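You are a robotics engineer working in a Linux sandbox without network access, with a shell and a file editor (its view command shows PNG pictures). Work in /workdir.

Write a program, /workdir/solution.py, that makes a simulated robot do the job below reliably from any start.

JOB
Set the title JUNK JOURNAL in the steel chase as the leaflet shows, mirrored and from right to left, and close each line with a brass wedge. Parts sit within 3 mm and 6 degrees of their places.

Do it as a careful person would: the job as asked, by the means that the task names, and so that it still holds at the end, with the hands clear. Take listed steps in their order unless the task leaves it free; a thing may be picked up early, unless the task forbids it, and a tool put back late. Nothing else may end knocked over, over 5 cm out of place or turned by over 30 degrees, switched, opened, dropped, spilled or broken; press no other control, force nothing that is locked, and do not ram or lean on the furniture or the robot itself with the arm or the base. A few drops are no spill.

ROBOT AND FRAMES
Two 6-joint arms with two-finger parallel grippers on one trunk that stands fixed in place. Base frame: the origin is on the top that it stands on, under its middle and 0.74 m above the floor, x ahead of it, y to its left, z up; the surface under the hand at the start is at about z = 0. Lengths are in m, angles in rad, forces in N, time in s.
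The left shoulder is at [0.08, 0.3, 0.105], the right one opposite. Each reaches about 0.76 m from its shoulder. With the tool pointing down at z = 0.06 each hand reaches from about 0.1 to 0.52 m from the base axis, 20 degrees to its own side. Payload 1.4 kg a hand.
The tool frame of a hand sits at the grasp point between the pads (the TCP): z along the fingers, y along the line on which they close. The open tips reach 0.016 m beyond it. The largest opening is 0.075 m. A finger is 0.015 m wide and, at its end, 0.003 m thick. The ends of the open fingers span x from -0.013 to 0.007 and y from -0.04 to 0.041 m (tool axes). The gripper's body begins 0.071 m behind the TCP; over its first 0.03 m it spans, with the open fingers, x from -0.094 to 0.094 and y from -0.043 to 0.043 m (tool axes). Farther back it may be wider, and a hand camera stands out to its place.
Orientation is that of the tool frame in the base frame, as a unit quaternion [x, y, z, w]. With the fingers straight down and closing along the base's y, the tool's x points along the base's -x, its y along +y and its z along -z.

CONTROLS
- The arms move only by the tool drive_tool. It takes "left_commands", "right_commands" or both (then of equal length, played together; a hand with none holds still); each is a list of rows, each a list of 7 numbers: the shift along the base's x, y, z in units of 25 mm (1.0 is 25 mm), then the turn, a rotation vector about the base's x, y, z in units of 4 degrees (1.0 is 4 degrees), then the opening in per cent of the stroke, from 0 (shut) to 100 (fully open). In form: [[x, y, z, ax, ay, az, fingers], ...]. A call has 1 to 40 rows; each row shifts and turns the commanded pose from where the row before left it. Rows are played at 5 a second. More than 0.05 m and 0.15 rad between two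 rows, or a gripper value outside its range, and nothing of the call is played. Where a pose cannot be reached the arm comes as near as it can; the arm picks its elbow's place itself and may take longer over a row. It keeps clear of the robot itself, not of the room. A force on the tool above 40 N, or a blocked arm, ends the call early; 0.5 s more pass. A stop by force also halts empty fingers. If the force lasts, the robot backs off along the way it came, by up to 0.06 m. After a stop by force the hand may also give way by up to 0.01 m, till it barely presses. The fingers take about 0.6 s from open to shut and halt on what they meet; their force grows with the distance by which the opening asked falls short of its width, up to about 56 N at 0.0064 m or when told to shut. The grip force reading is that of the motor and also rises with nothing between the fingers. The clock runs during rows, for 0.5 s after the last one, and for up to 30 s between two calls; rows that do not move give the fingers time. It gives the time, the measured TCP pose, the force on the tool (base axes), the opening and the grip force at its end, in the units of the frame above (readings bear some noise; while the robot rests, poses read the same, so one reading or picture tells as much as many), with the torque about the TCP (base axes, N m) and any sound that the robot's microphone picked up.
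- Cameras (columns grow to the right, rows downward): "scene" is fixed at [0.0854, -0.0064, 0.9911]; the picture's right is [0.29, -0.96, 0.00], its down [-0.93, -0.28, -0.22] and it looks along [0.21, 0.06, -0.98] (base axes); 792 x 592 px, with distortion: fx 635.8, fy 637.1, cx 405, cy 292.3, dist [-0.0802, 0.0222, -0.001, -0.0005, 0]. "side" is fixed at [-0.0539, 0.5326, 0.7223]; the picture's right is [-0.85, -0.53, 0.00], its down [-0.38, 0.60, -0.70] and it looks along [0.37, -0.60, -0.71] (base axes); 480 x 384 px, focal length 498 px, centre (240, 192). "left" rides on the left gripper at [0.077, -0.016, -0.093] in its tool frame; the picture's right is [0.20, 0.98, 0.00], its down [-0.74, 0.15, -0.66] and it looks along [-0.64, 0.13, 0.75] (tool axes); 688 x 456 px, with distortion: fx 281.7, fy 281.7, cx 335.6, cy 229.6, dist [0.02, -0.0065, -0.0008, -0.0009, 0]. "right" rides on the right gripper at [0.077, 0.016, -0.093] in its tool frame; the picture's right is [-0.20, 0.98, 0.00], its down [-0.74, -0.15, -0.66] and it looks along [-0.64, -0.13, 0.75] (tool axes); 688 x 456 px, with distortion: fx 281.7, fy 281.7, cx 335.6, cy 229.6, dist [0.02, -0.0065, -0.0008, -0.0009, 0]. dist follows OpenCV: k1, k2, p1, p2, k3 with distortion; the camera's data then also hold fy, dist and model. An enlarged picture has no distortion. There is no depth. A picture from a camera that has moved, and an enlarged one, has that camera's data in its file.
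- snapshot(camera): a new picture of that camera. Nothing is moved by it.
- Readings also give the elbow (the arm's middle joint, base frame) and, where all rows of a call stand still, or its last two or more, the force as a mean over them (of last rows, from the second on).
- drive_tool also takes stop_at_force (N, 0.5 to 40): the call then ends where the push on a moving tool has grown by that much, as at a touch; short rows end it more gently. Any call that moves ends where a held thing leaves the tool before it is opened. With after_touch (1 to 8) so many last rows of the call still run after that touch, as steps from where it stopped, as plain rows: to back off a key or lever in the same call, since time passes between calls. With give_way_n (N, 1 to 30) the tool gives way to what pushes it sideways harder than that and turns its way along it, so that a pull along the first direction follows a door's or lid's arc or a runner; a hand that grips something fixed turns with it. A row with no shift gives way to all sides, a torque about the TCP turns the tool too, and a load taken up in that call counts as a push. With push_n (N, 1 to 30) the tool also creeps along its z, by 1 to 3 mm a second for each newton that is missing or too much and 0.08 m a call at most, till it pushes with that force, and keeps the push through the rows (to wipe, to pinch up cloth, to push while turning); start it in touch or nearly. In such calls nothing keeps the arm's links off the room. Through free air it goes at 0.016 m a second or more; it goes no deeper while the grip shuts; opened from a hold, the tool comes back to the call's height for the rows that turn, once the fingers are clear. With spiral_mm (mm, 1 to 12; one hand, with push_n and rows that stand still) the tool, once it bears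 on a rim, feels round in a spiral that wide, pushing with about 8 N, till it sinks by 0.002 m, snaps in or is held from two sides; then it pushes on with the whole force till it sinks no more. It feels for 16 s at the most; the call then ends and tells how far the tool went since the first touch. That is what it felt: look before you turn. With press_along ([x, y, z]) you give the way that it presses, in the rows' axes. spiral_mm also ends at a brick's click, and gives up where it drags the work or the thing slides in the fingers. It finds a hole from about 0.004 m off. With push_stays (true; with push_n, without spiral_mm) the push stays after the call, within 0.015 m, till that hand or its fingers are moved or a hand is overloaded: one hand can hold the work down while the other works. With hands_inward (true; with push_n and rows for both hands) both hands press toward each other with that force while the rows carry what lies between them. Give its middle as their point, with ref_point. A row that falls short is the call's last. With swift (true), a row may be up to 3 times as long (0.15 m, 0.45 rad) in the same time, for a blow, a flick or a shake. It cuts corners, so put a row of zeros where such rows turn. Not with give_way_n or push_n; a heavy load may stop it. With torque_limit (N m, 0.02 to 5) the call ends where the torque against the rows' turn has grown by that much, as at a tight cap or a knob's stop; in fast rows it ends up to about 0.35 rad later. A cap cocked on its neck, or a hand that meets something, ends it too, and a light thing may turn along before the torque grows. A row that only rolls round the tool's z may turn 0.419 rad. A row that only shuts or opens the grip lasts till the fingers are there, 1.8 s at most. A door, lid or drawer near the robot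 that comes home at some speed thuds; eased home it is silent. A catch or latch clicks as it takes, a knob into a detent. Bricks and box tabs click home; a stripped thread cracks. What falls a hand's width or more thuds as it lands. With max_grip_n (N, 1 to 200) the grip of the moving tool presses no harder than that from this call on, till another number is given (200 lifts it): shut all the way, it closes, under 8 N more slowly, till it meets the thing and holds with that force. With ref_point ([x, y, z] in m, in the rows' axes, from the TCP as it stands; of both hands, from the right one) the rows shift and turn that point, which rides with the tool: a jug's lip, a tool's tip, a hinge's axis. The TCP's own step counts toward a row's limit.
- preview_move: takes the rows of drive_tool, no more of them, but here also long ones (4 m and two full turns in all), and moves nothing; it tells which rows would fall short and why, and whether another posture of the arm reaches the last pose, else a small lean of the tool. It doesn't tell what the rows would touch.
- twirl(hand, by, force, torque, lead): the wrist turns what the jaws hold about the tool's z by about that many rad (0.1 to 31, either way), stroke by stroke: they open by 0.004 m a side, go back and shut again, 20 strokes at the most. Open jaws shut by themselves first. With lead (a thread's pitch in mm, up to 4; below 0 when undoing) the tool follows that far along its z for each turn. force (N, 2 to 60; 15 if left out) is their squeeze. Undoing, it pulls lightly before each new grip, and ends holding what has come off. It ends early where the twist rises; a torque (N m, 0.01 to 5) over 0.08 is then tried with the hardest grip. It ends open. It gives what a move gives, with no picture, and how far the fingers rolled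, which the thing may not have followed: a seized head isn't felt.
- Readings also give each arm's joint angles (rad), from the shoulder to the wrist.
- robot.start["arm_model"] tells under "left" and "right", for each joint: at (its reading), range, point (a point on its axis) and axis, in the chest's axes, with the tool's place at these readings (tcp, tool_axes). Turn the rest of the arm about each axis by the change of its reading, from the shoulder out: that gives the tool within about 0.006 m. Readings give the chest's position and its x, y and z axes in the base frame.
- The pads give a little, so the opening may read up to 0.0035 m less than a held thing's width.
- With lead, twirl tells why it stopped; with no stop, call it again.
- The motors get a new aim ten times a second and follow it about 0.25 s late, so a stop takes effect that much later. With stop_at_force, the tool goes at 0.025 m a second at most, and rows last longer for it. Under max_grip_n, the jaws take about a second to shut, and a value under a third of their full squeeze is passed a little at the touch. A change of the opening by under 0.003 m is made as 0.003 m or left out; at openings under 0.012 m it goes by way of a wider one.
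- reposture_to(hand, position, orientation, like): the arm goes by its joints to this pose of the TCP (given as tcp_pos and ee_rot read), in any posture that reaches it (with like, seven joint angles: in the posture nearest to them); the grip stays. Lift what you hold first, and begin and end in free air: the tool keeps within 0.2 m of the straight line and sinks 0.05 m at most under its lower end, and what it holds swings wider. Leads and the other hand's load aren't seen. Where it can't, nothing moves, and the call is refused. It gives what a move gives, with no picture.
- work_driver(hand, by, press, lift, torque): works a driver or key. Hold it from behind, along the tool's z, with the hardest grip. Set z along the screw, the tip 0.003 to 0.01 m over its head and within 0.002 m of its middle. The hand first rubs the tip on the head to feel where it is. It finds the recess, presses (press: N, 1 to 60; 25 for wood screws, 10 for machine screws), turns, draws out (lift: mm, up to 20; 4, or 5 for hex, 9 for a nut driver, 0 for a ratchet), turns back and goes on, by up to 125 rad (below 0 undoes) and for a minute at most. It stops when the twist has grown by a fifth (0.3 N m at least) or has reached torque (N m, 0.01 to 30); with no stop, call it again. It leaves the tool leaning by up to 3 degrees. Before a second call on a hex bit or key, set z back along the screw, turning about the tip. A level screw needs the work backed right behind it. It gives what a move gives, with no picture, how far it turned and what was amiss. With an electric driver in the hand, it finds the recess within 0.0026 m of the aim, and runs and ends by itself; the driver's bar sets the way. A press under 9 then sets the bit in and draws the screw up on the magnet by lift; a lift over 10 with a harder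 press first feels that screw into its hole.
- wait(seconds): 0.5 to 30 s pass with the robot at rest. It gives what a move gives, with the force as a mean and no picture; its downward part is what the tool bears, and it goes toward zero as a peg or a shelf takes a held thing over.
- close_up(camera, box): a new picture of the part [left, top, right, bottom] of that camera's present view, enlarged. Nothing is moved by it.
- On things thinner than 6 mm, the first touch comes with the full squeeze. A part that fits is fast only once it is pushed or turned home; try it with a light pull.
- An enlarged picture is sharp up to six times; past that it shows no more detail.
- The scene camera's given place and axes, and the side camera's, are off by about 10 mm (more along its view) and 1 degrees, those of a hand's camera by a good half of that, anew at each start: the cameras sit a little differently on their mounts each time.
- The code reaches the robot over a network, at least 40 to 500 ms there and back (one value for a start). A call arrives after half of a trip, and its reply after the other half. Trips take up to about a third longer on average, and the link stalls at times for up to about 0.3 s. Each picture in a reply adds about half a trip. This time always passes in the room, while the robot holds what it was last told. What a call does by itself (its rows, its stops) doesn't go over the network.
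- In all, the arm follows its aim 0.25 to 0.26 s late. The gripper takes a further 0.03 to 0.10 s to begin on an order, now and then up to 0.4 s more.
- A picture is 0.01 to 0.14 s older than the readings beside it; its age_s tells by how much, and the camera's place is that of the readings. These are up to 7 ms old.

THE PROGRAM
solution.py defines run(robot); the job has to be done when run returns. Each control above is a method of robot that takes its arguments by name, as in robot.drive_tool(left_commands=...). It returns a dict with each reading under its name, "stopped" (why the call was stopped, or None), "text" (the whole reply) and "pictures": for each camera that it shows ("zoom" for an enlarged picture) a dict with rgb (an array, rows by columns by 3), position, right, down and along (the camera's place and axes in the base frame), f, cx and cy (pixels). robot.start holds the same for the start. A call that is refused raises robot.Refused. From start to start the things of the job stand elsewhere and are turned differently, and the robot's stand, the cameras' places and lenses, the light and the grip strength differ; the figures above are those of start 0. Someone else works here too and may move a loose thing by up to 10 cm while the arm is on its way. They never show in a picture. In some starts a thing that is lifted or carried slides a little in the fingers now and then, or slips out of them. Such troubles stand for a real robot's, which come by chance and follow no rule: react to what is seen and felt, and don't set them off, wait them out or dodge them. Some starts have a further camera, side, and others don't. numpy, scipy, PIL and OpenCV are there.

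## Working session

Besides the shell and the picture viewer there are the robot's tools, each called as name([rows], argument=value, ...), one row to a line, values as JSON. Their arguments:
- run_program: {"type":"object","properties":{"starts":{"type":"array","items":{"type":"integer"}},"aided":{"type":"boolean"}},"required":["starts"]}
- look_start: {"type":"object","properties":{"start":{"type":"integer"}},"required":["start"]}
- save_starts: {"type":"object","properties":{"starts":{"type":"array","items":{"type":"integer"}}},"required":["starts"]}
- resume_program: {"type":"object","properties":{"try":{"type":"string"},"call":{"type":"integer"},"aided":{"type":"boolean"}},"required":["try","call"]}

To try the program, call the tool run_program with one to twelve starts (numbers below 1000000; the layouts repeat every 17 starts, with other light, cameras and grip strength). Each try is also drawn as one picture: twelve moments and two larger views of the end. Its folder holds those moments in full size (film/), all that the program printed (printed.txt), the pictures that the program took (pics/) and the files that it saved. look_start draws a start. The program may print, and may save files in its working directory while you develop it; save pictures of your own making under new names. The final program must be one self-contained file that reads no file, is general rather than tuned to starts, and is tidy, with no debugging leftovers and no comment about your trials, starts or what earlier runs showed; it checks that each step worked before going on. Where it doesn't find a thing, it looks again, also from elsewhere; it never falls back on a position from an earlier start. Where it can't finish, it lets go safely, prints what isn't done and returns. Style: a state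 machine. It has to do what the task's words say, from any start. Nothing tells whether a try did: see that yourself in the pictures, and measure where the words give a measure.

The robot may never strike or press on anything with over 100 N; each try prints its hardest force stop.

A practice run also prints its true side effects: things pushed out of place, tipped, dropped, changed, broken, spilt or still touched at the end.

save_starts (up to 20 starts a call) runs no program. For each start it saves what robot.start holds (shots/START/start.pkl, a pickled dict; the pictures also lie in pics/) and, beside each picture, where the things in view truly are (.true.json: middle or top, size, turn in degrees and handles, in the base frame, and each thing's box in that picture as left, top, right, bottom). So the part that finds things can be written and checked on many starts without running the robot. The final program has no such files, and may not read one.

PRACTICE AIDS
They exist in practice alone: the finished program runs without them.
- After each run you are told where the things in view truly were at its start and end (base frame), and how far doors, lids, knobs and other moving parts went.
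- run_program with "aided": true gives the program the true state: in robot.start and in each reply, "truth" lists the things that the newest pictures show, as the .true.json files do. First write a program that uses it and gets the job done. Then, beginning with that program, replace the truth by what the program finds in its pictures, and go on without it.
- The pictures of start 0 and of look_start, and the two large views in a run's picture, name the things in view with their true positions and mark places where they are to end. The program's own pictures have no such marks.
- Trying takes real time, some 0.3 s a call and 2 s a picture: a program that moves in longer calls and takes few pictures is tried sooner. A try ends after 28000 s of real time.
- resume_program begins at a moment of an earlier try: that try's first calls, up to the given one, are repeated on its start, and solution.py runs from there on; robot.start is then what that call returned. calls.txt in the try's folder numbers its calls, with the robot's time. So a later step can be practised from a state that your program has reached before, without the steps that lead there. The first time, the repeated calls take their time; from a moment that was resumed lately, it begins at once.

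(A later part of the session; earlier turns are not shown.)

```bash
cd /workdir && ls && wc -l src/*.py typeset.py && cat solution.py && cat wrap.py && df -h . | tail -1
```

```text
__pycache__
b1.py
bev.py
build.sh
cal.pkl
dbg.py
dev.py
e1.py
e2.py
ed.py
f1.py
f2.py
f3.py
glyph_imgs.pkl
glyphs.pkl
k1.py
kin.py
l1.py
layout.py
meas.py
meas2.py
ov.py
ovm.py
p1.py
pics
rechase.py
runs
shots
solution.py
src
src_018
start0
survey.py
survey2.py
t1.py
t2.py
t3.py
t4.py
t5.py
t6.py
t7.py
typeset.py
v1.py
v2.py
v3.py
v4.py
vis0.py
wrap.py
xerr.py
zooms.pkl
    78 src/10_head.py
   142 src/20_shapes.py
   251 src/30_view.py
   103 src/40_chain.py
   183 src/50_arm.py
   239 src/60_plan.py
   116 src/65_bench.py
   484 src/70_job.py
  1596 typeset.py
  3192 total
import sys; sys.path.insert(0,'/workdir')
from wrap import run
"""dev wrapper: logs states, matches and moves; saves overlays"""
import sys,time,os,pickle,traceback
sys.path.insert(0,'/workdir')
import typeset as ts, numpy as np, cv2
from typeset import MM,DEG,inv,six_of
np.set_printoptions(precision=1,suppress=True,linewidth=200)
LOG=open('log.txt','w',buffering=1)
S=dict(job=None,n=0,t=0,view=None,calls=0,truth=None)
def log(*a): print('%6.1f'%S['t'],*a,file=LOG)
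def mmdeg(T): d=six_of(T);return np.r_[d[:3]*1e3,d[3:]/DEG]
def wrap(obj,name,after=None,before=None):
    f=getattr(obj,name)
    def g(*a,**k):
        if before: before(*a,**k)
        r=f(*a,**k)
        if after: after(r,*a,**k)
        return r
    g.__name__=name
    setattr(obj,name,g)
class Robot:
    def __init__(s,r): s.r=r;s.start=r.start;s.Refused=r.Refused
    def __getattr__(s,n):
        f=getattr(s.r,n)
        def g(**k):
            r=f(**k);S['calls']+=1;S['reply']=r if 'time' in r else S.get('reply');S['t']=r.get('time',S['t'])
            if r.get('truth'): S['truth']=r['truth']
            if r.get('stopped'): log('STOPPED',r['stopped'])
            if 'heard' in r['text'] or 'sound' in r['text']: log('SOUND',[l for l in r['text'].split('\n') if 'heard' in l or 'sound' in l])
            if r.get('pictures'): S['pic']=list(r['pictures'].values())[0]
            return r
        return g
def kind(s): return 'h'+s.shape.kind if hasattr(s,'held') else getattr(s,'kind','C')
def truth_near(p):
    T=[t for t in S['truth'] or [] if 'letter' in t['name'] or 'wedge' in t['name']]
    if not T: return ''
    t=min(T,key=lambda t:np.linalg.norm(np.array(t['centre'])-p));return 'TRUE %s %s yaw %s tilt %s'%(t['name'][6:9],t['centre'],t['yaw'],t['tilt'])
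def flush():
    v=S['view']
    if v is None: return
    im=np.ascontiguousarray(v.raw['rgb'][:,:,::-1]).copy()
    best={}
    for m in v.matches:
        k=id(m.shape)
        if k not in best or ts.merit_of(m)>=ts.merit_of(best[k]): best[k]=m
    ms=sorted(best.values(),key=lambda m:-ts.merit_of(m))[:2]
    if v.state=='inspect': ms=list(best.values())
    for m,col in zip(ms,((0,0,255),)+((255,0,0),)*20):
        for u in v.project(v.edges_of(m.shape,m.T).points):
            cv2.circle(im,(int(u[0]*16),int(u[1]*16)),14,col,-1,cv2.LINE_AA,4)
    t='%d %s '%(v.n,v.state)+' '.join('%s %.2f/%.2f'%(kind(m.shape),m.support,m.seen) for m in ms[:3])
    cv2.putText(im,t,(3,18),0,.6,(0,0,0),4);cv2.putText(im,t,(3,18),0,.6,(255,255,255),1)
    cv2.imwrite('ov/%03d.jpg'%v.n,im);log('   pic',t,'call',v.call)
    if KEEP: pickle.dump(dict(tool=S['job'].arm.tool,held=S['job'].held,pic=v.raw,T=v.T,masked=np.packbits(v.masked),blockers=v.blockers,matches=[(kind(m.shape),m.T,m.support) for m in v.matches]),open('ov/%03d.pkl'%v.n,'wb'))
    S['view']=None
KEEP=True
def looked(v,*a,**k):
    flush();S['n']+=1;v.n=S['n'];v.matches=[];v.state=S.get('state');v.raw=S['pic'];v.call=S['calls'];S['view']=v
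def install():
    os.makedirs('ov',exist_ok=True)
    wrap(ts.Camera,'look',looked)
    wrap(ts,'refine',lambda m,v,*a,**k:v.matches.append(m))
    J=ts.Typesetter
    def pl(j): return ts.PLACES.index(j.place) if j.place else None
    for n in 'find_chase calibrate survey choose approach grasp carry line_up lower slide_home release set_down recover inspect finish examine'.split():
        def before(j,n=n,*a,**k):
            flush();S['state']=n;S['job']=j;log('==',n,pl(j),j.arm.side,'cpu %.0f'%time.process_time(),'call',S['calls'])
        wrap(J,n,before=before)
    def chose(r,j):
        p=j.plan
        if r and r.__name__=='approach': log('PLAN',p.part.kind,p.arm.side,'cost %.1f'%p.cost,'final' if p.is_final else 'detour to %s'%mmdeg(p.goal),'from',mmdeg(p.start),'hold',mmdeg(inv(ts.HAND_DOWN)@p.hold),'open %.0f'%(p.opening*1e3))
    wrap(J,'choose',chose)
    def stock(r,j): flush();b=j.bench;log('LOOSE',' '.join('%s%d(%d,%d,%d|%d)'%(p.kind,p.rest,*np.round(p.T[:3,3]*1e3),ts.yaw_of(p.T)/DEG) for p in b.loose),'missing',dict(b.missing),'leads',np.round(np.array(j.leads).reshape(-1,3)[:3,:2]*1e3).tolist())
    wrap(J,'survey',stock);wrap(J,'examine',stock)
    wrap(J,'sight_chase',lambda r,j:(flush(),log('chase',r,mmdeg(j.bench.chase),'ekf',mmdeg(j.calibration.chase)[[0,1,5]],'off',j.calibration.offsets(j.arm.side)*1e3)))
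    wrap(J,'sight_part',lambda r,j,p,*a,**k:(flush(),log('part',mmdeg(p.T),'hold err',mmdeg(inv(p.T@j.plan.hold)@j.arm.tool),truth_near(p.centre))))
    def was(j): S['held']=j.held
    def slip(r,j):
        ms=S['view'].matches;d=mmdeg(j.held@inv(S['held']));big=np.abs(d[:3]).max()>1.5 or np.abs(d[3:]).max()>2
        log('held',mmdeg(j.held@j.plan.hold),'kept %.2f/%.2f'%(ms[0].support,ms[0].seen),'best %.2f'%max(m.support for m in ms),'SLIP %s'%d if big else '','open %.1f'%(j.arm.opening*1e3),truth_near((j.arm.tool@j.held)[:3,3]+[0,0,.011]))
    wrap(J,'measure_slip',slip,was);wrap(J,'look_at_held',lambda r,j:S['state'] in ('carry','set_down') or log('held',mmdeg(j.held@j.plan.hold),'kept %.2f/%.2f'%r[1][2:],truth_near((j.arm.tool@j.held)[:3,3]+[0,0,.011])))
    wrap(J,'steer',lambda r,j,*a:(flush(),log('seating',mmdeg(r),'aim',mmdeg(a[-1])[:3])))
    def seat(r,b,v,p): log('   seat',p.kind,None if r is None else mmdeg(inv(p.T)@r)[[0,1,5]],'%.2f/%.2f'%max((m.support,m.seen) for m in v.matches[-2:]))
    wrap(ts.Bench,'fit_seated',seat)
    wrap(J,'inspect',lambda r,j:(flush(),log('INSPECTED',' '.join('%s%s'%(p.kind,mmdeg(inv(p.T)@T)[[0,1,5]]) for p,T in j.bench.seated.items()))))
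    def moved(name):
        def f(r,a,*x,**k): T=x[0] if name=='move' else x[-1];log('  ',name,'err',np.r_[(a.tool-T)[:3,3]*1e3,mmdeg(inv(T)@a.tool)[3:]],'F',np.array(S['reply'][a.side+'_force']))
        return f
    wrap(ts.Arm,'move',moved('move'),lambda *a,**k:flush());wrap(ts.Arm,'settle',moved('settle'),lambda *a,**k:flush())
    wrap(ts.Arm,'set_grip',lambda r,a,*x,**k:log('   grip %.1f force %.1f'%(a.opening*1e3,S['reply'][a.side+'_grasp_force'])))
    wrap(ts.Arm,'find_fingers',lambda r,a:log('fingers',r,mmdeg(a.bracket)))
    import builtins
    ts.print=lambda *a:(log('PRINT',*a),builtins.print(*a))
def run(robot,hook=None):
    install()
    if hook: hook()
    try: ts.run(Robot(robot))
    except Exception: log(traceback.format_exc());traceback.print_exc()
    flush();print('robot time %.0f cpu %.0f pics %d calls %d'%(S['t'],time.process_time(),S['n'],S['calls']))
/dev/vda        252G  5.7G   76G   8% /
```

```bash
cd /workdir && cat src/10_head.py src/20_shapes.py src/30_view.py
```

```text
"""Sets JUNK JOURNAL in the chase, mirrored and from right to left, and wedges both lines."""
from collections import Counter, namedtuple
from contextlib import suppress
from dataclasses import dataclass
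from functools import partial
from itertools import product

import cv2
import numpy as np
from numpy.linalg import inv, norm
from scipy.spatial.transform import Rotation

MM = 1e-3
DEG = np.pi / 180
X, Y, Z = np.eye(3)

# The job, in the chase's frame: x runs against the lines, y is the letters' "up", z = 0 is the table.
WEDGE = "W"
CHASE_SIZE = np.array([210, 125, 16]) * MM
RIM = CHASE_SIZE[2]
FLOOR = 8 * MM
ROUNDING = 0.9 * MM
SLOT_WIDTH = 27.45 * MM
Line = namedtuple("Line", "text y half_length")
LINES = (Line("JUNK", 30.25 * MM, 48.1 * MM), Line("JOURNAL", -30.25 * MM, 80 * MM))
WIDTH = dict(J=15.95 * MM, U=19.55 * MM, N=21.9 * MM, K=20.75 * MM, O=23.05 * MM,
             R=18.35 * MM, A=24.35 * MM, L=17.1 * MM, W=14 * MM)
DEPTH = 25.35 * MM
BODY = 21.7 * MM
RELIEF = 1.55 * MM
SYMMETRIC = "NOW"


# ---------------------------------------------------------------- poses

def pose(shift=(0, 0, 0), turn=(0, 0, 0)):
    """The 4x4 pose with this position and rotation vector."""
    T = np.eye(4)
    T[:3, :3] = cv2.Rodrigues(np.array(turn, float))[0]
    T[:3, 3] = shift
    return T


def nudge(six):
    return pose(six[:3], six[3:])


def six_of(T):
    return np.r_[T[:3, 3], Rotation.from_matrix(T[:3, :3]).as_rotvec()]


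def carry(T, points):
    return np.asarray(points) @ T[:3, :3].T + T[:3, 3]


def yaw_of(T):
    return np.arctan2(T[1, 0] - T[0, 1], T[0, 0] + T[1, 1])


def tilt_of(T):
    return np.arccos(np.clip(T[2, 2], -1, 1))


def upright(T, z=0.0):
    return pose([T[0, 3], T[1, 3], z], Z * yaw_of(T))


def wrap(angle):
    return (angle + np.pi) % (2 * np.pi) - np.pi


def is_near(point, others, distance=12 * MM):
    return any(norm((point - other)[:2]) < distance for other in others)


def unit(v):
    return v / np.maximum(norm(v, axis=-1, keepdims=True), 1e-12)


# ---------------------------------------------------------------- shapes

def arc(x, y, rx, ry, first, last):
    angles = np.linspace(first, last, 2 + abs(last - first) // 12) * DEG
    return list(zip(x + rx * np.cos(angles), y + ry * np.sin(angles)))


# Outlines of the mirrored letters, 23 units high: the outer ring first, then the hole.
GLYPH_UNIT = 0.993 * MM
GLYPHS = dict(
    J=[[(-6.8, 11.5), *arc(0, -4.7, 6.8, 6.8, 180, 360), (6.8, -2.8), (2.6, -2.8),
        *arc(0, -4.7, 2.6, 2.6, 360, 180), (-2.6, 11.5)]],
    U=[[(-8.6, 11.5), *arc(0, -2.9, 8.6, 8.6, 180, 360), (8.6, 11.5), (4.4, 11.5),
        *arc(0, -2.9, 4.4, 4.4, 360, 180), (-4.4, 11.5)]],
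    N=[[(-9.75, 11.5), (-9.75, -11.5), (-5, -11.5), (5.55, 4.4), (5.55, -11.5), (9.75, -11.5),
        (9.75, 11.5), (5, 11.5), (-5.55, -4.4), (-5.55, 11.5)]],
    K=[[(9.2, 11.5), (5, 11.5), (5, 1.6), (-3.6, 11.5), (-9.2, 11.5), (-1.2, 2.2), (-9.2, -11.5),
        (-4.3, -11.5), (1.7, -1.2), (5, -5), (5, -11.5), (9.2, -11.5)]],
    O=[arc(0, 0, 10.35, 11.5, 0, 348), arc(0, 0, 6.15, 7.3, 348, 0)],
    R=[[(8.05, 11.5), *arc(-0.8, 4.25, 7.25, 7.25, 90, 248), (-8.05, -11.5), (-3.3, -11.5), (1.2, -3),
        (3.85, -3), (3.85, -11.5), (8.05, -11.5)],
       [(3.85, 1.2), *arc(-0.8, 4.25, 3.05, 3.05, 270, 90), (3.85, 7.3)]],
    A=[[(-2.6, 11.5), (-11.05, -11.5), (-6.65, -11.5), (-5, -7), (5, -7), (6.65, -11.5), (11.05, -11.5),
        (2.6, 11.5)],
       [(0, 6.6), (3.45, -2.8), (-3.45, -2.8)]],
    L=[[(7.35, 11.5), (3.15, 11.5), (3.15, -7.3), (-7.35, -7.3), (-7.35, -11.5), (7.35, -11.5)]])

# Points on edges, the edges' directions, and the way to their warm or bright side (zero: either).
Outline = namedtuple("Outline", "points along side")


def trace(corners, spacing, closed=True):
    """Evenly spaced points on a polyline and its direction at each."""
    corners = np.array([*corners, corners[0]] if closed else corners, float)
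    legs = np.diff(corners, axis=0)
    ends = np.r_[0, np.cumsum(norm(legs, axis=1))]
    count = max(1, round(ends[-1] / spacing))
    way = (np.arange(count) + 0.5) / count * ends[-1]
    leg = np.searchsorted(ends, way) - 1
    along = unit(legs)[leg]
    return corners[leg] + along * (way - ends[leg])[:, None], along


def stack(pieces):
    return [np.concatenate(column) for column in zip(*pieces)]


def rectangle(x, y, half_x, half_y, z):
    return [(x + i * half_x, y + j * half_y, z) for i, j in ((-1, -1), (1, -1), (1, 1), (-1, 1))]


class PartShape:
    """A letter block or a wedge; its frame is in the middle of its foot."""
    cue = "warmth"
    grain = 0.9 * MM
    level = BODY

    def __init__(self, kind):
        self.kind = kind
        half = WIDTH[kind] / 2
        self.size = np.array([2 * half, DEPTH, BODY + (kind != WEDGE) * RELIEF])
        flank = [(half, 0), (half, BODY)]
        if kind == WEDGE:
            flank = [(half - 2 * MM, 0), (half, 5 * MM), (half, BODY)]
        profile = np.array([(x, 0, z) for x, z in flank] + [(-x, 0, z) for x, z in flank[::-1]])
        following = np.roll(profile, -1, axis=0)
        normals = unit(np.cross(following - profile, Y)) * -1
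        edges = []
        for k, (a, b) in enumerate(zip(profile, following)):
            out = Y * DEPTH / 2
            edges += [(a + out, b + out, normals[k], Y), (a - out, b - out, normals[k], -Y),
                      (a - out, a + out, normals[k], normals[k - 1])]
        pieces = []
        for a, b, first, second in edges:
            points, along = trace([a, b], 1.2 * MM, closed=False)
            pieces.append((points, along, np.tile([first, second], (len(points), 1, 1))))
        self.points, self.along, self.faces = stack(pieces)
        self.glyph = stack([trace([(x * GLYPH_UNIT, y * GLYPH_UNIT, BODY) for x, y in ring], MM)
                            for ring in GLYPHS[kind]]) if kind != WEDGE else None

    def outline(self, eye):
        facing = np.einsum("nfk,nk->nf", self.faces, unit(eye - self.points)) > 0.03
        shown = facing.any(axis=1)
        is_border = ~facing.all(axis=1) & (self.kind != WEDGE)
        side = (Z * BODY / 2 - self.points) * is_border[:, None]
        pieces = [(self.points[shown], self.along[shown], side[shown])]
        if self.glyph and unit(eye - Z * BODY)[2] > 0.2:
            points, along = self.glyph
            outward = np.cross(along, Z)
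            is_far = np.sum(outward * (eye - points), axis=1) < 0
            pieces.append((points + np.outer(is_far, Z * RELIEF), along, outward))
        return Outline(*stack(pieces))


class HeldShape:
    """A part with the pose `held` in another frame, such as the hand's."""
    cue, grain, level = PartShape.cue, PartShape.grain, 0

    def __init__(self, shape, held):
        self.shape, self.held = shape, held

    def outline(self, eye):
        points, along, side = self.shape.outline(carry(inv(self.held), eye))
        return Outline(carry(self.held, points), along @ self.held[:3, :3].T, side @ self.held[:3, :3].T)


class ChaseShape:
    """The chase's top edges. They are rounded, so where they appear depends on the point of view."""
    cue, grain, level = "brightness", 2 * MM, RIM

    def __init__(self):
        points, along = trace(rectangle(0, 0, *CHASE_SIZE[:2] / 2, RIM), 4 * MM)
        pieces = [(points, along, 0 * along, np.cross(along, Z))]
        for line in LINES:
            points, along = trace(rectangle(0, line.y, line.half_length, SLOT_WIDTH / 2, RIM), 2.5 * MM)
            pieces.append((points, along, np.cross(along, Z), np.cross(Z, along)))
        corners, self.along, self.side, self.walls = stack(pieces)
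        self.cores = corners - ROUNDING * (self.walls + Z)

    def outline(self, eye):
        ray = eye - self.cores
        angle = np.arctan2(-np.sum(ray * self.walls, axis=1), ray[:, 2]).clip(0)[:, None]
        points = self.cores + ROUNDING * (np.cos(angle) * self.walls + np.sin(angle) * Z)
        return Outline(points, self.along, self.side)


def chase_walls():
    """The chase's bars and the ends of its slots as boxes (pose, size)."""
    length, width, _ = CHASE_SIZE
    sides = sorted([-width / 2, width / 2] + [line.y + k * SLOT_WIDTH / 2 for line in LINES for k in (-1, 1)])
    for low, high in zip(sides[::2], sides[1::2]):
        yield pose(Y * (low + high) / 2), np.array([length, high - low, RIM])
    for line, sign in product(LINES, (-1, 1)):
        middle = sign * (length / 2 + line.half_length) / 2
        yield pose([middle, line.y, 0]), np.array([length / 2 - line.half_length, SLOT_WIDTH, RIM])


SHAPES = {kind: PartShape(kind) for kind in WIDTH}
CHASE = ChaseShape()
WALLS = list(chase_walls())


# ---------------------------------------------------------------- finding shapes in pictures

# A shape, its pose, the share of its visible edges that the picture confirms, and the share visible.
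Match = namedtuple("Match", "shape T support seen")


def cue_of(rgb, cue):
    if cue == "warmth":
        return 6 * (rgb[..., 0] - rgb[..., 2]) / (rgb.sum(axis=-1) + 300)
    return np.log(rgb.mean(axis=-1) + 20)


def reported_pose(picture):
    T = pose(picture["position"])
    axes = np.array([picture["right"], picture["down"], picture["along"]]).T
    T[:3, :3] = Rotation.from_matrix(axes).as_matrix()
    return T


class View:
    """A picture taken from the pose T. Things in `blockers` (pose, size) and `masks` hide edges."""

    def __init__(self, picture, T, blockers=()):
        self.rgb = cv2.GaussianBlur(picture["rgb"].astype(np.float32), (0, 0), 0.7)
        self.size = np.array(self.rgb.shape[1::-1])
        self.focal = np.array([picture["f"], picture.get("fy", picture["f"])])
        self.centre = np.array([picture["cx"], picture["cy"]]) - 0.5
        self.distortion = picture.get("dist")
        self.T = T
        self.masked = np.zeros(self.rgb.shape[:2], np.uint8)
        self.blockers = blockers

    @property
    def eye(self):
        return self.T[:3, 3]

    def project(self, points):
        local = (np.asarray(points) - self.eye) @ self.T[:3, :3]
        x, y = np.moveaxis(local[..., :2] / np.maximum(local[..., 2:], 5 * MM), -1, 0)
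        if self.distortion is not None:
            k1, k2, p1, p2, k3 = self.distortion
            r = np.minimum(x * x + y * y, 3)
            gain = 1 + r * (k1 + r * (k2 + r * k3))
            x, y = (x * gain + 2 * p1 * x * y + p2 * (r + 2 * x * x),
                    y * gain + 2 * p2 * x * y + p1 * (r + 2 * y * y))
        return np.stack([x, y], axis=-1) * self.focal + self.centre

    def pixels_per_metre(self, point):
        return self.focal[0] / max((point - self.eye) @ self.T[:3, 2], 0.02)

    @staticmethod
    def sample(image, pixels):
        return cv2.remap(image, np.clip(pixels, -9, 9999).astype(np.float32), None, cv2.INTER_LINEAR,
                         borderMode=cv2.BORDER_REPLICATE)

    def shows(self, points, margin=3):
        pixels = self.project(points)
        inside = np.all((pixels > margin) & (pixels < self.size - 1 - margin), axis=-1)
        column, row = np.moveaxis(np.clip(pixels, 0, self.size - 1).astype(int), -1, 0)
        return inside & (self.masked[row, column] == 0)

    def mask(self, corners):
        """Hides what lies behind a convex body."""
        hull = cv2.convexHull(np.clip(self.project(corners), -9999, 9999).astype(np.int32))
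        cv2.fillConvexPoly(self.masked, hull, 1)
        cv2.polylines(self.masked, [hull], True, 1, int(3 + 1.2 * MM * self.focal[0] / 0.13))

    def unblocked(self, points):
        clear = np.ones(len(points), bool)
        for T, size in self.blockers:
            start = carry(inv(T), points) - Z * size[2] / 2
            ray = carry(inv(T), self.eye) - Z * size[2] / 2 - start + 1e-9
            ends = np.array([(-size / 2 - start) / ray, (size / 2 - start) / ray])
            clear &= ends.max(axis=0).min(axis=1) < np.maximum(ends.min(axis=0).max(axis=1), 0.01)
        return clear

    def edges_of(self, shape, T):
        """The visible edges of a shape at the pose T, in the base frame."""
        points, along, side = shape.outline(carry(inv(T), self.eye))
        points = carry(T, points)
        keep = self.shows(points) & self.unblocked(points)
        return Outline(points[keep], along[keep] @ T[:3, :3].T, side[keep] @ T[:3, :3].T)

    def flatten(self, plane, half, grain):
        """The picture laid on a plane: a square of 2 * half + 1 cells about its origin."""
        steps = np.arange(-half, half + 1) * grain
        grid = carry(plane, np.stack([*np.meshgrid(steps, steps), np.zeros((len(steps),) * 2)], axis=-1))
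        blur = 0.4 * grain * self.pixels_per_metre(plane[:3, 3])
        rgb = cv2.GaussianBlur(self.rgb, (0, 0), blur) if blur > 0.6 else self.rgb
        return self.sample(rgb, self.project(grid)), self.shows(grid, 1)


def edge_fields(rgb, valid, cue):
    """Per cell the slope of the cue and the doubled direction of any colour edge, both saturating."""
    def slopes(image):
        image = cv2.GaussianBlur(image, (0, 0), 0.8)
        return [cv2.Sobel(image, cv2.CV_32F, *order) / 8 for order in ((1, 0), (0, 1))]

    signed = np.dstack(slopes(cue_of(rgb, cue)))
    signed /= np.sqrt(np.sum(signed ** 2, axis=2, keepdims=True) + 0.08 ** 2)
    gx, gy = slopes(colour_contrast(np.log(rgb + 20)))
    doubled = np.dstack([np.sum(gx * gx - gy * gy, axis=2), np.sum(2 * gx * gy, axis=2)])
    doubled /= np.sum(gx * gx + gy * gy, axis=2, keepdims=True) + 3 * 0.035 ** 2
    return (np.dstack([signed, doubled]) * valid[..., None]).astype(np.float32)


def colour_contrast(rgb):
    """Stresses differences of hue over those of brightness."""
    mean = rgb.mean(axis=-1, keepdims=True)
    return mean + 2.5 * (rgb - mean)


def search(view, guesses, radius, plane=None, grain=None):
    """Slides each guess (shape, pose) along a plane. Returns (score, shape, pose), the best first."""
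    shape, T = guesses[0]
    grain = grain or shape.grain
    if plane is None:
        plane = pose(carry(T, Z * shape.level))
    to_plane = inv(plane)
    eye = carry(to_plane, view.eye)

    def cells(points):
        local = carry(to_plane, points)
        return (eye + (local - eye) * eye[2] / (eye[2] - local[:, 2:]))[:, :2] / grain

    drawings = []
    for shape, T in guesses:
        points, along, side = shape.outline(carry(inv(T), view.eye))
        keep = view.unblocked(carry(T, points)) | (radius > 20 * MM)
        points, along, side = points[keep], along[keep], side[keep]
        at = cells(carry(T, points))
        normal = unit(cells(carry(T, points + 1e-4 * along)) - at)[:, ::-1] * [1, -1]
        sign = np.sign(np.sum(normal * (cells(carry(T, points + 1e-3 * side)) - at), axis=1))[:, None]
        doubled = np.c_[normal[:, 0] ** 2 - normal[:, 1] ** 2, 2 * normal[:, 0] * normal[:, 1]]
        weights = np.c_[0.75 * sign * normal, (1 - 0.75 * abs(sign)) * doubled] / (len(at) + 10)
        drawings.append((np.round(at).astype(int), weights))
    reach = int(radius / grain)
    half = min(max(np.abs(at).max(initial=1) for at, _ in drawings), 200)
    fields = edge_fields(*view.flatten(plane, half + reach, grain), shape.cue)
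    results = []
    for (shape, T), (at, weights) in zip(guesses, drawings):
        kernel = np.zeros((2 * half + 1, 2 * half + 1, 4), np.float32)
        np.add.at(kernel, tuple(np.clip(at + half, 0, 2 * half).T[::-1]), weights)
        _, score, _, cell = cv2.minMaxLoc(cv2.matchTemplate(fields, kernel, cv2.TM_CCORR))
        shift = plane[:3, :2] @ (np.array(cell) - reach) * grain
        results.append((score, shape, pose(shift) @ T))
    return sorted(results, key=lambda result: -result[0])


def nearest_edges(view, edges, cue, reach):
    """For each model point the pixel of the likeliest edge across it, the normal, and if there is one."""
    pixels = view.project(edges.points)
    tangent = unit(view.project(edges.points + 1e-4 * edges.along) - pixels)
    normal = tangent[:, ::-1] * [1, -1]
    sign = np.sign(np.sum(normal * (view.project(edges.points + 1e-3 * edges.side) - pixels), axis=1))
    steps = np.arange(-reach - 3, reach + 3.01, 0.5)
    across = pixels[:, None] + steps[:, None] * normal[:, None]
    profile = sum(view.sample(view.rgb, across + k * tangent[:, None]) for k in (-1.5, 0, 1.5)) / 3
    change = (profile[:, 6:-2] - profile[:, 2:-6]) / (profile.mean(axis=1, keepdims=True) + 20)
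    strength = norm(colour_contrast(change), axis=2) / 3 ** 0.5
    level = cue_of(profile, cue)
    agreement = np.clip(sign[:, None] * (level[:, 8:] - level[:, :-8]) / 0.12, 0, 1)
    agreement[sign == 0] = 1
    steps = steps[4:-4]
    is_peak = (strength[:, 1:-1] >= strength[:, :-2]) & (strength[:, 1:-1] > strength[:, 2:])
    merit = (np.sqrt(strength) * agreement * np.exp(-0.7 * (steps / reach) ** 2))[:, 1:-1] * is_peak
    rows, best = np.arange(len(pixels)), merit.argmax(axis=1) + 1
    before, peak, after = (strength[rows, best + k] for k in (-1, 0, 1))
    offset = steps[best] + 0.25 * (before - after) / np.minimum(before - 2 * peak + after, -1e-6)
    found = (merit.max(axis=1) > 0) & (peak * agreement[rows, best] > 0.05)
    return pixels + np.clip(offset, -99, 99)[:, None] * normal, normal, found


def refine(view, shape, T, spread, prior=None):
    """Fits a shape's edges to the picture's, held to the prior pose with these standard deviations."""
    prior = T if prior is None else prior
    stiffness = np.diag(np.asarray(spread, float) ** -2)
    scale = view.pixels_per_metre(carry(T, Z * shape.level))
    finest = max(2.0, 0.4 * MM * scale)
    for reach in np.geomspace(max(2.5 * shape.grain * scale, 4), finest, 5).tolist() + [finest]:
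        edges = view.edges_of(shape, T)
        if len(edges.points) < 12:
            return Match(shape, T, 0.0, 0.0)
        targets, normal, found = nearest_edges(view, edges, shape.cue, reach)
        points = carry(inv(T), edges.points)
        for _ in range(4):
            error = np.sum((view.project(carry(T, points)) - targets) * normal, axis=1)
            to_camera = inv(view.T) @ T
            local = carry(to_camera, points)
            slope = np.c_[normal, -np.sum(normal * local[:, :2], axis=1) / local[:, 2]]
            slope = slope * view.focal[0] / local[:, 2:] @ to_camera[:3, :3]
            jacobian = np.c_[slope, np.cross(points, slope)]
            weight = found / (1 + (error / (0.4 * reach)) ** 2) ** 2 / (0.5 * reach) ** 2
            information = jacobian.T @ (jacobian * weight[:, None])
            pull = jacobian.T @ (weight * error) + stiffness @ six_of(inv(prior) @ T)
            T = T @ nudge(-np.linalg.solve(information + stiffness, pull))
    seen = len(points) / len(shape.outline(carry(inv(T), view.eye)).points)
    return Match(shape, T, np.mean(found & (np.abs(error) < 0.6 * finest)), seen)


def locate(view, guesses, radius, spread, tries=3, **options):
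    """The best refined match among the guesses."""
    best = search(view, guesses, radius, **options)[:tries]
    return max((refine(view, shape, T, spread) for _, shape, T in best), key=merit_of)


def merit_of(match):
    return match.support * min(1, match.seen / 0.25)


def turns_of(shape, T, degrees):
    return [(shape, pose(T[:3, 3], Z * angle * DEG) @ pose(-T[:3, 3]) @ T) for angle in degrees]


def blobs_in(view, middle, radius):
    """Points on the table where something of a part's size and colour lies, the likeliest first."""
    grain = 2.5 * MM
    half = int(radius / grain)
    plane = pose([middle[0], middle[1], 0.7 * BODY])
    rgb, valid = view.flatten(plane, half, grain)
    ground = cv2.medianBlur(rgb.clip(0, 255).astype(np.uint8), 35).astype(np.float32)
    warmer = cue_of(rgb, "warmth") - cue_of(ground, "warmth")
    unlike = norm(colour_contrast(np.log((rgb + 20) / (ground + 20))), axis=2) / 3 ** 0.5
    distance = np.hypot(*np.mgrid[-14:15, -14:15]) * grain
    core, ring = distance < 11 * MM, np.abs(distance - 28 * MM) < 4 * MM
    score = cv2.filter2D((warmer.clip(0, 0.5) + 0.4 * unlike.clip(0, 0.5)) * valid, -1,
                         core / core.sum() - ring / ring.sum())
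    rows, columns = np.nonzero((score == cv2.dilate(score, np.ones((15, 15)))) & (score > 0.15))
    points = carry(plane, np.c_[columns - half, rows - half, 0 * rows] * grain)
    return points[np.argsort(-score[rows, columns])]


class Camera:
    """A camera and the pose T that it is believed to have."""

    def __init__(self, robot, name):
        self.robot, self.name = robot, name
        picture = robot.start["pictures"][name]
        self.T = self.reported = reported_pose(picture)
        self.lens = View(picture, np.eye(4))

    def look(self, point=None, half=32 * MM, blockers=()):
        """The whole picture, or a close-up that shows `half` metres above and below a point."""
        if point is None:
            return View(self.robot.snapshot(camera=self.name)["pictures"][self.name], self.T, blockers)
        point, size = carry(inv(self.T), point), self.lens.size
        reach = np.clip(size / size[1] * half * self.lens.pixels_per_metre(point), size / 12, size / 2)
        middle = np.clip(self.lens.project(point), reach, size - reach)
        box = [int(v) for v in (*(middle - reach), *(middle + reach))]
        return View(self.robot.close_up(camera=self.name, box=box)["pictures"]["zoom"], self.T, blockers)
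```

```bash
cd /workdir && cat src/40_chain.py src/50_arm.py
```

```text
# ---------------------------------------------------------------- the arm's geometry

JOINTS = [0, 1, 3, 4, 5, 6]

# The hand in its tool frame. A finger is a flat plate with a chisel tip; it widens toward -x, and
# the camera looks at it from +x. Its y is counted from the pad.
PAD = np.array([(6.3, 0, 16), (-6.7, 0, 15.5), (-43.2, 0, -40), (6.3, 0, -40)]) * MM
FINGER_BACK = np.array([(6.6, 3, 15), (6.8, 7.6, -11.5), (6.7, 20.7, -43)]) * MM
FINGER_ROOT = np.array([(7, 0, -66), (7, 26, -66), (7, 26, -53), (-57, 26, -66), (-57, 0, -66)]) * MM
HAND_BODY = np.array([(-92, 45, -71), (-92, -45, -71), (8, 50, -66), (8, -50, -66), (94, 28, -90),
                      (94, -28, -90), (78, 28, -76), (78, -28, -76), (45, 0, -88)]) * MM
FULL_OPENING = 75 * MM


def both_fingers(points, opening):
    return [(points + Y * opening / 2) * [1, sign, 1] for sign in (1, -1)]


class FingerShape:
    """The outline of the fully open fingers as their camera sees it."""
    cue, grain, level = "brightness", 1 * MM, 0

    def __init__(self):
        pieces = []
        for corners, bright, spacing in ((PAD[:3], -Y, 2.5 * MM), (FINGER_BACK, Y, 2 * MM),
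                                         ([PAD[0], PAD[0] + Y * 2.4 * MM], Z, 0.4 * MM)):
            for finger, sign in zip(both_fingers(np.array(corners), FULL_OPENING), (1, -1)):
                points, along = trace(finger, spacing, closed=False)
                pieces.append((points, along, np.tile(bright * [1, sign, 1], (len(points), 1))))
        self.edges = Outline(*stack(pieces))

    def outline(self, eye):
        return self.edges


FINGERS = FingerShape()


def turned(axis, angle):
    return cv2.Rodrigues(axis * angle)[0]


def cross(a, b):
    return np.array([a[1] * b[2] - a[2] * b[1], a[2] * b[0] - a[0] * b[2], a[0] * b[1] - a[1] * b[0]])


def angle_about(axis, u, v):
    return np.arctan2(axis @ cross(u, v), u @ v - (axis @ u) * (axis @ v))


class Chain:
    """Kinematics of an arm: a swivel, three parallel hinges, and two wrist axes that meet."""

    def __init__(self, model, chest):
        self.home = np.array(model["at"])[JOINTS]
        self.low, self.high = np.array(model["range"])[JOINTS].T
        self.points = np.array(model["point"])[JOINTS] + chest
        self.axes = unit(np.array(model["axis"], float)[JOINTS])
        self.tool = pose(np.array(model["tcp"]) + chest)
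        self.tool[:3, :3] = Rotation.from_matrix(np.array(model["tool_axes"]).T).as_matrix()
        self.wrist = self.points[5] + self.axes[5] * (self.axes[5] @ (self.points[4] - self.points[5]))
        self.wrist_in_tool = carry(inv(self.tool), self.wrist)
        self.bent = angle_about(self.axes[1], *np.diff(self.points[1:4], axis=0))

    def forward(self, joints):
        T = np.eye(4)
        for axis, point, angle in zip(self.axes, self.points, joints - self.home):
            step = pose(turn=axis * angle)
            step[:3, 3] = point - step[:3, :3] @ point
            T = T @ step
        return T @ self.tool

    def inverse(self, T):
        """The joint angles for a tool pose, limits aside; None if it is too far away."""
        swivel, hinge, _, _, bend, roll = self.axes
        foot, shoulder, elbow, knuckle = self.points[:4]
        wrist = carry(T, self.wrist_in_tool) - foot
        first = angle_about(swivel, self.wrist - foot, wrist)
        back = turned(swivel, -first)
        wrist, rest = back @ wrist + foot, back @ T[:3, :3] @ self.tool[:3, :3].T
        pitch = angle_about(hinge, bend, cross(hinge, rest @ roll) * (bend @ cross(hinge, roll)))
        rest = turned(hinge, -pitch) @ rest
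        fifth = angle_about(bend, roll, rest @ roll)
        sixth = angle_about(roll, bend, turned(bend, -fifth) @ rest @ bend)
        span = wrist - turned(hinge, pitch) @ (self.wrist - knuckle) - shoulder
        upper, fore = elbow - shoulder, knuckle - elbow
        cosine = (span @ span - upper @ upper - fore @ fore) / (2 * norm(upper) * norm(fore))
        if abs(cosine) > 0.98:
            return None
        third = np.copysign(np.arccos(cosine), self.bent) - self.bent
        second = angle_about(hinge, upper + turned(hinge, third) @ fore, span)
        joints = self.home + [first, second, third, pitch - second - third, fifth, sixth]
        middle = (self.low + self.high) / 2
        return middle + wrap(joints - middle)

    def bend(self, joints):
        """How far the elbow is from straight."""
        return abs(self.bent + joints[2] - self.home[2])

    def slack(self, joints):
        return np.min(np.minimum(joints - self.low, self.high - joints))


# ---------------------------------------------------------------- driving and calibrating the arms

SIDES = ("left", "right")
DEAD_BAND = np.array([5, 12, 11, 5, 7, 5]) * 1e-3
TREMOR_SIGNS = np.array([1, 1, -1, 1, 1, 1])
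TRAVEL_HEIGHT = 58 * MM


class Interrupted(Exception):
    """A move ended before its last row."""


class Calibration:
    """A Kalman filter for each arm's joint offsets and camera mount, and for the chase's place."""
    CHASE = slice(24, 27)

    def __init__(self):
        arm = [0.015] * 3 + [0.035] * 3 + [0.3 * MM] * 3 + [0.008] * 3
        self.state = np.zeros(27)
        self.covariance = np.diag(np.square(arm + arm + [0.0] * 3))

    def offsets(self, side):
        return self.state[12 * SIDES.index(side):][:6]

    def mount(self, side):
        return nudge(self.state[12 * SIDES.index(side):][6:12])

    @property
    def chase(self):
        x, y, yaw = self.state[self.CHASE]
        return pose([x, y, 0], Z * yaw)

    def put_chase(self, T, doubt):
        self.state[self.CHASE] = T[0, 3], T[1, 3], yaw_of(T)
        self.covariance[self.CHASE] = self.covariance[:, self.CHASE] = 0
        self.covariance[self.CHASE, self.CHASE] = np.diag(np.square([doubt, doubt, 2 * doubt]))

    def update(self, residual, noise):
        """Moves the state so that residual() shrinks, unless it is too far off to be believed."""
        prior = self.state.copy()
        for _ in range(2):
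            here, error, columns = self.state, residual(), []
            for step in np.eye(len(prior)) * 1e-6:
                self.state = here + step
                columns.append((residual() - error) / 1e-6)
            jacobian = np.array(columns).T
            spread = jacobian @ self.covariance @ jacobian.T + np.diag(np.square(noise))
            surprise = jacobian @ (here - prior) - error
            gain = self.covariance @ jacobian.T @ inv(spread)
            self.state = prior + gain @ surprise
        if surprise @ inv(spread) @ surprise > 50:
            self.state = prior
            return False
        self.covariance -= gain @ spread @ gain.T
        self.covariance += np.diag(np.square(([5e-4] * 6 + [0] * 6) * 2 + [0.2 * MM, 0.2 * MM, 5e-4]))
        return True


class Arm:
    """One arm. All poses are true tool poses as far as the calibration knows them."""

    def __init__(self, robot, side, calibration):
        self.robot, self.side, self.calibration = robot, side, calibration
        self.chain = Chain(robot.start["arm_model"][side], np.array(robot.start["chest position"]))
        self.read(robot.start)
        self.command = self.joints
        self.grip = self.opening
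        self.eye = Camera(robot, side)
        self.bracket = inv(self.chain.forward(self.joints)) @ self.eye.reported
        self.knows_fingers = self.is_calibrated = False

    def read(self, reply):
        """Takes the joint angles from the pose reading, which is finer than their own."""
        T = pose(reply[self.side + "_tcp_pos"], Rotation.from_quat(reply[self.side + "_ee_rot"]).as_rotvec())
        self.joints = self.chain.inverse(T)
        if self.joints is None:
            self.joints = np.array(reply[self.side + "_joint angles"])[JOINTS]
        self.opening = reply[self.side + "_opening"]

    @property
    def tool(self):
        return self.chain.forward(self.joints + self.calibration.offsets(self.side))

    @property
    def camera(self):
        return self.tool @ self.calibration.mount(self.side) @ self.bracket

    def solve(self, T):
        """The joint readings at which the tool has the pose T; None if it is out of reach."""
        joints = self.chain.inverse(T)
        if joints is None:
            return None
        joints = joints - self.calibration.offsets(self.side)
        return joints if self.chain.slack(joints) > 0.02 else None

    def play(self, path, **options):
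        """Sends joint waypoints as rows: one row for each, or more where they lie far apart."""
        path = self.join([self.command, *path], 30 * MM)
        poses = [self.chain.forward(joints) for joints in [self.command, *path]]
        rows = [np.r_[(b[:3, 3] - a[:3, 3]) / 0.025, six_of(b @ inv(a))[3:] / (4 * DEG),
                      np.clip(100 * self.grip / FULL_OPENING, 0, 100)].tolist()
                for a, b in zip(poses, poses[1:])]
        for first in range(0, len(rows), 40):
            rows_by_name = {self.side + "_commands": rows[first:first + 40]}
            reply = self.robot.drive_tool(**rows_by_name, **options)
            self.read(reply)
            if reply["stopped"] or "out of reach" in reply["text"]:
                self.command = self.joints
                raise Interrupted(reply["stopped"] or "out of reach")
        self.command = path[-1]

    def ramp(self, start, end, stride):
        a, b = self.chain.forward(start), self.chain.forward(end)
        step = six_of(inv(a) @ b)
        length = max(norm(step[:3]), 0.22 * norm(step[3:]), 0.25 * np.abs(end - start).max())
        return np.linspace(start, end, int(length / stride) + 2)[1:]

    def join(self, stops, stride):
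        return [joints for a, b in zip(stops, stops[1:]) for joints in self.ramp(a, b, stride)]

    def reach(self, T):
        joints = self.solve(T)
        if joints is None:
            raise Interrupted("out of reach")
        return joints

    def move(self, T, stride=10 * MM, **options):
        """A short move. Each joint is led by its dead band, so that the tool keeps to the line."""
        start, end = self.joints, self.reach(T)
        lead = 0.8 * DEAD_BAND * np.clip((end - start) / 2e-3, -1, 1)
        self.play([start + lead, *(self.ramp(start, end, stride) + lead)], **options)

    def settle(self, *poses, is_free=True):
        """Glides through near poses and rests at the last. A dying tremor frees the joints from friction."""
        stops = [self.joints, *map(self.reach, poses)]
        path = self.join(stops, 2.5 * MM) + stops[-1:] * 12
        left = np.arange(len(path))[::-1]
        tremor = np.outer(np.minimum(0.6 + 0.125 * left, 2.1) * (-1) ** left, DEAD_BAND * TREMOR_SIGNS)
        self.play([*(path + tremor), stops[-1]])
        if is_free and (self.tool - poses[-1])[2, 3] < 4.5 * MM:
            drift = np.clip((self.joints - self.command) / DEAD_BAND, -1.2, 1.2)
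            self.command = self.command + (drift - 0.65 * np.clip(drift, -0.4, 0.4)) * DEAD_BAND

    def set_grip(self, opening, **options):
        self.grip = opening
        self.play([self.command] * 4, **options)

    def look(self, point=None, half=32 * MM, blockers=()):
        """A picture from the hand's camera: the whole of it, or a close-up of a point."""
        self.eye.T = self.camera
        view = self.eye.look(point, half, blockers)
        tip = np.r_[PAD, FINGER_BACK[:2], PAD[1:2] + Y * 3 * MM]
        root = np.r_[PAD[2:], FINGER_BACK[1:], FINGER_ROOT]
        for body in [*both_fingers(tip, self.opening), *both_fingers(root, self.opening), HAND_BODY[:4]]:
            view.mask(carry(self.tool, body))
        return view

    def find_fingers(self):
        """Corrects the camera's place on the hand by where it sees the open fingers."""
        self.eye.T = self.bracket
        view = self.eye.look()
        guesses = [(FINGERS, pose(unit(view.eye) * k * MM)) for k in range(-24, 25, 2)]
        across = pose(-view.eye) @ view.T
        match = locate(view, guesses, 20 * MM, [7 * MM] * 3 + [0.012] * 3, plane=across)
        if match.support > 0.65:
            self.bracket = inv(match.T) @ self.bracket
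        return match.support > 0.65

    def learn_from_chase(self, T):
        """Takes in that the camera sees the chase at T."""
        seen = inv(self.camera) @ T

        def residual():
            return six_of(inv(self.tool) @ self.calibration.chase @ inv(self.camera @ seen) @ self.tool)

        return self.calibration.update(residual, [1.2 * MM] * 3 + [0.4 * DEG] * 3)

    def learn_from_table(self, T):
        """Takes in that the camera sees a part at T which stands upright on the table."""
        seen = inv(self.camera) @ T
        self.calibration.update(lambda: (self.camera @ seen)[2, [0, 1, 3]], [DEG, DEG, 1.5 * MM])
```

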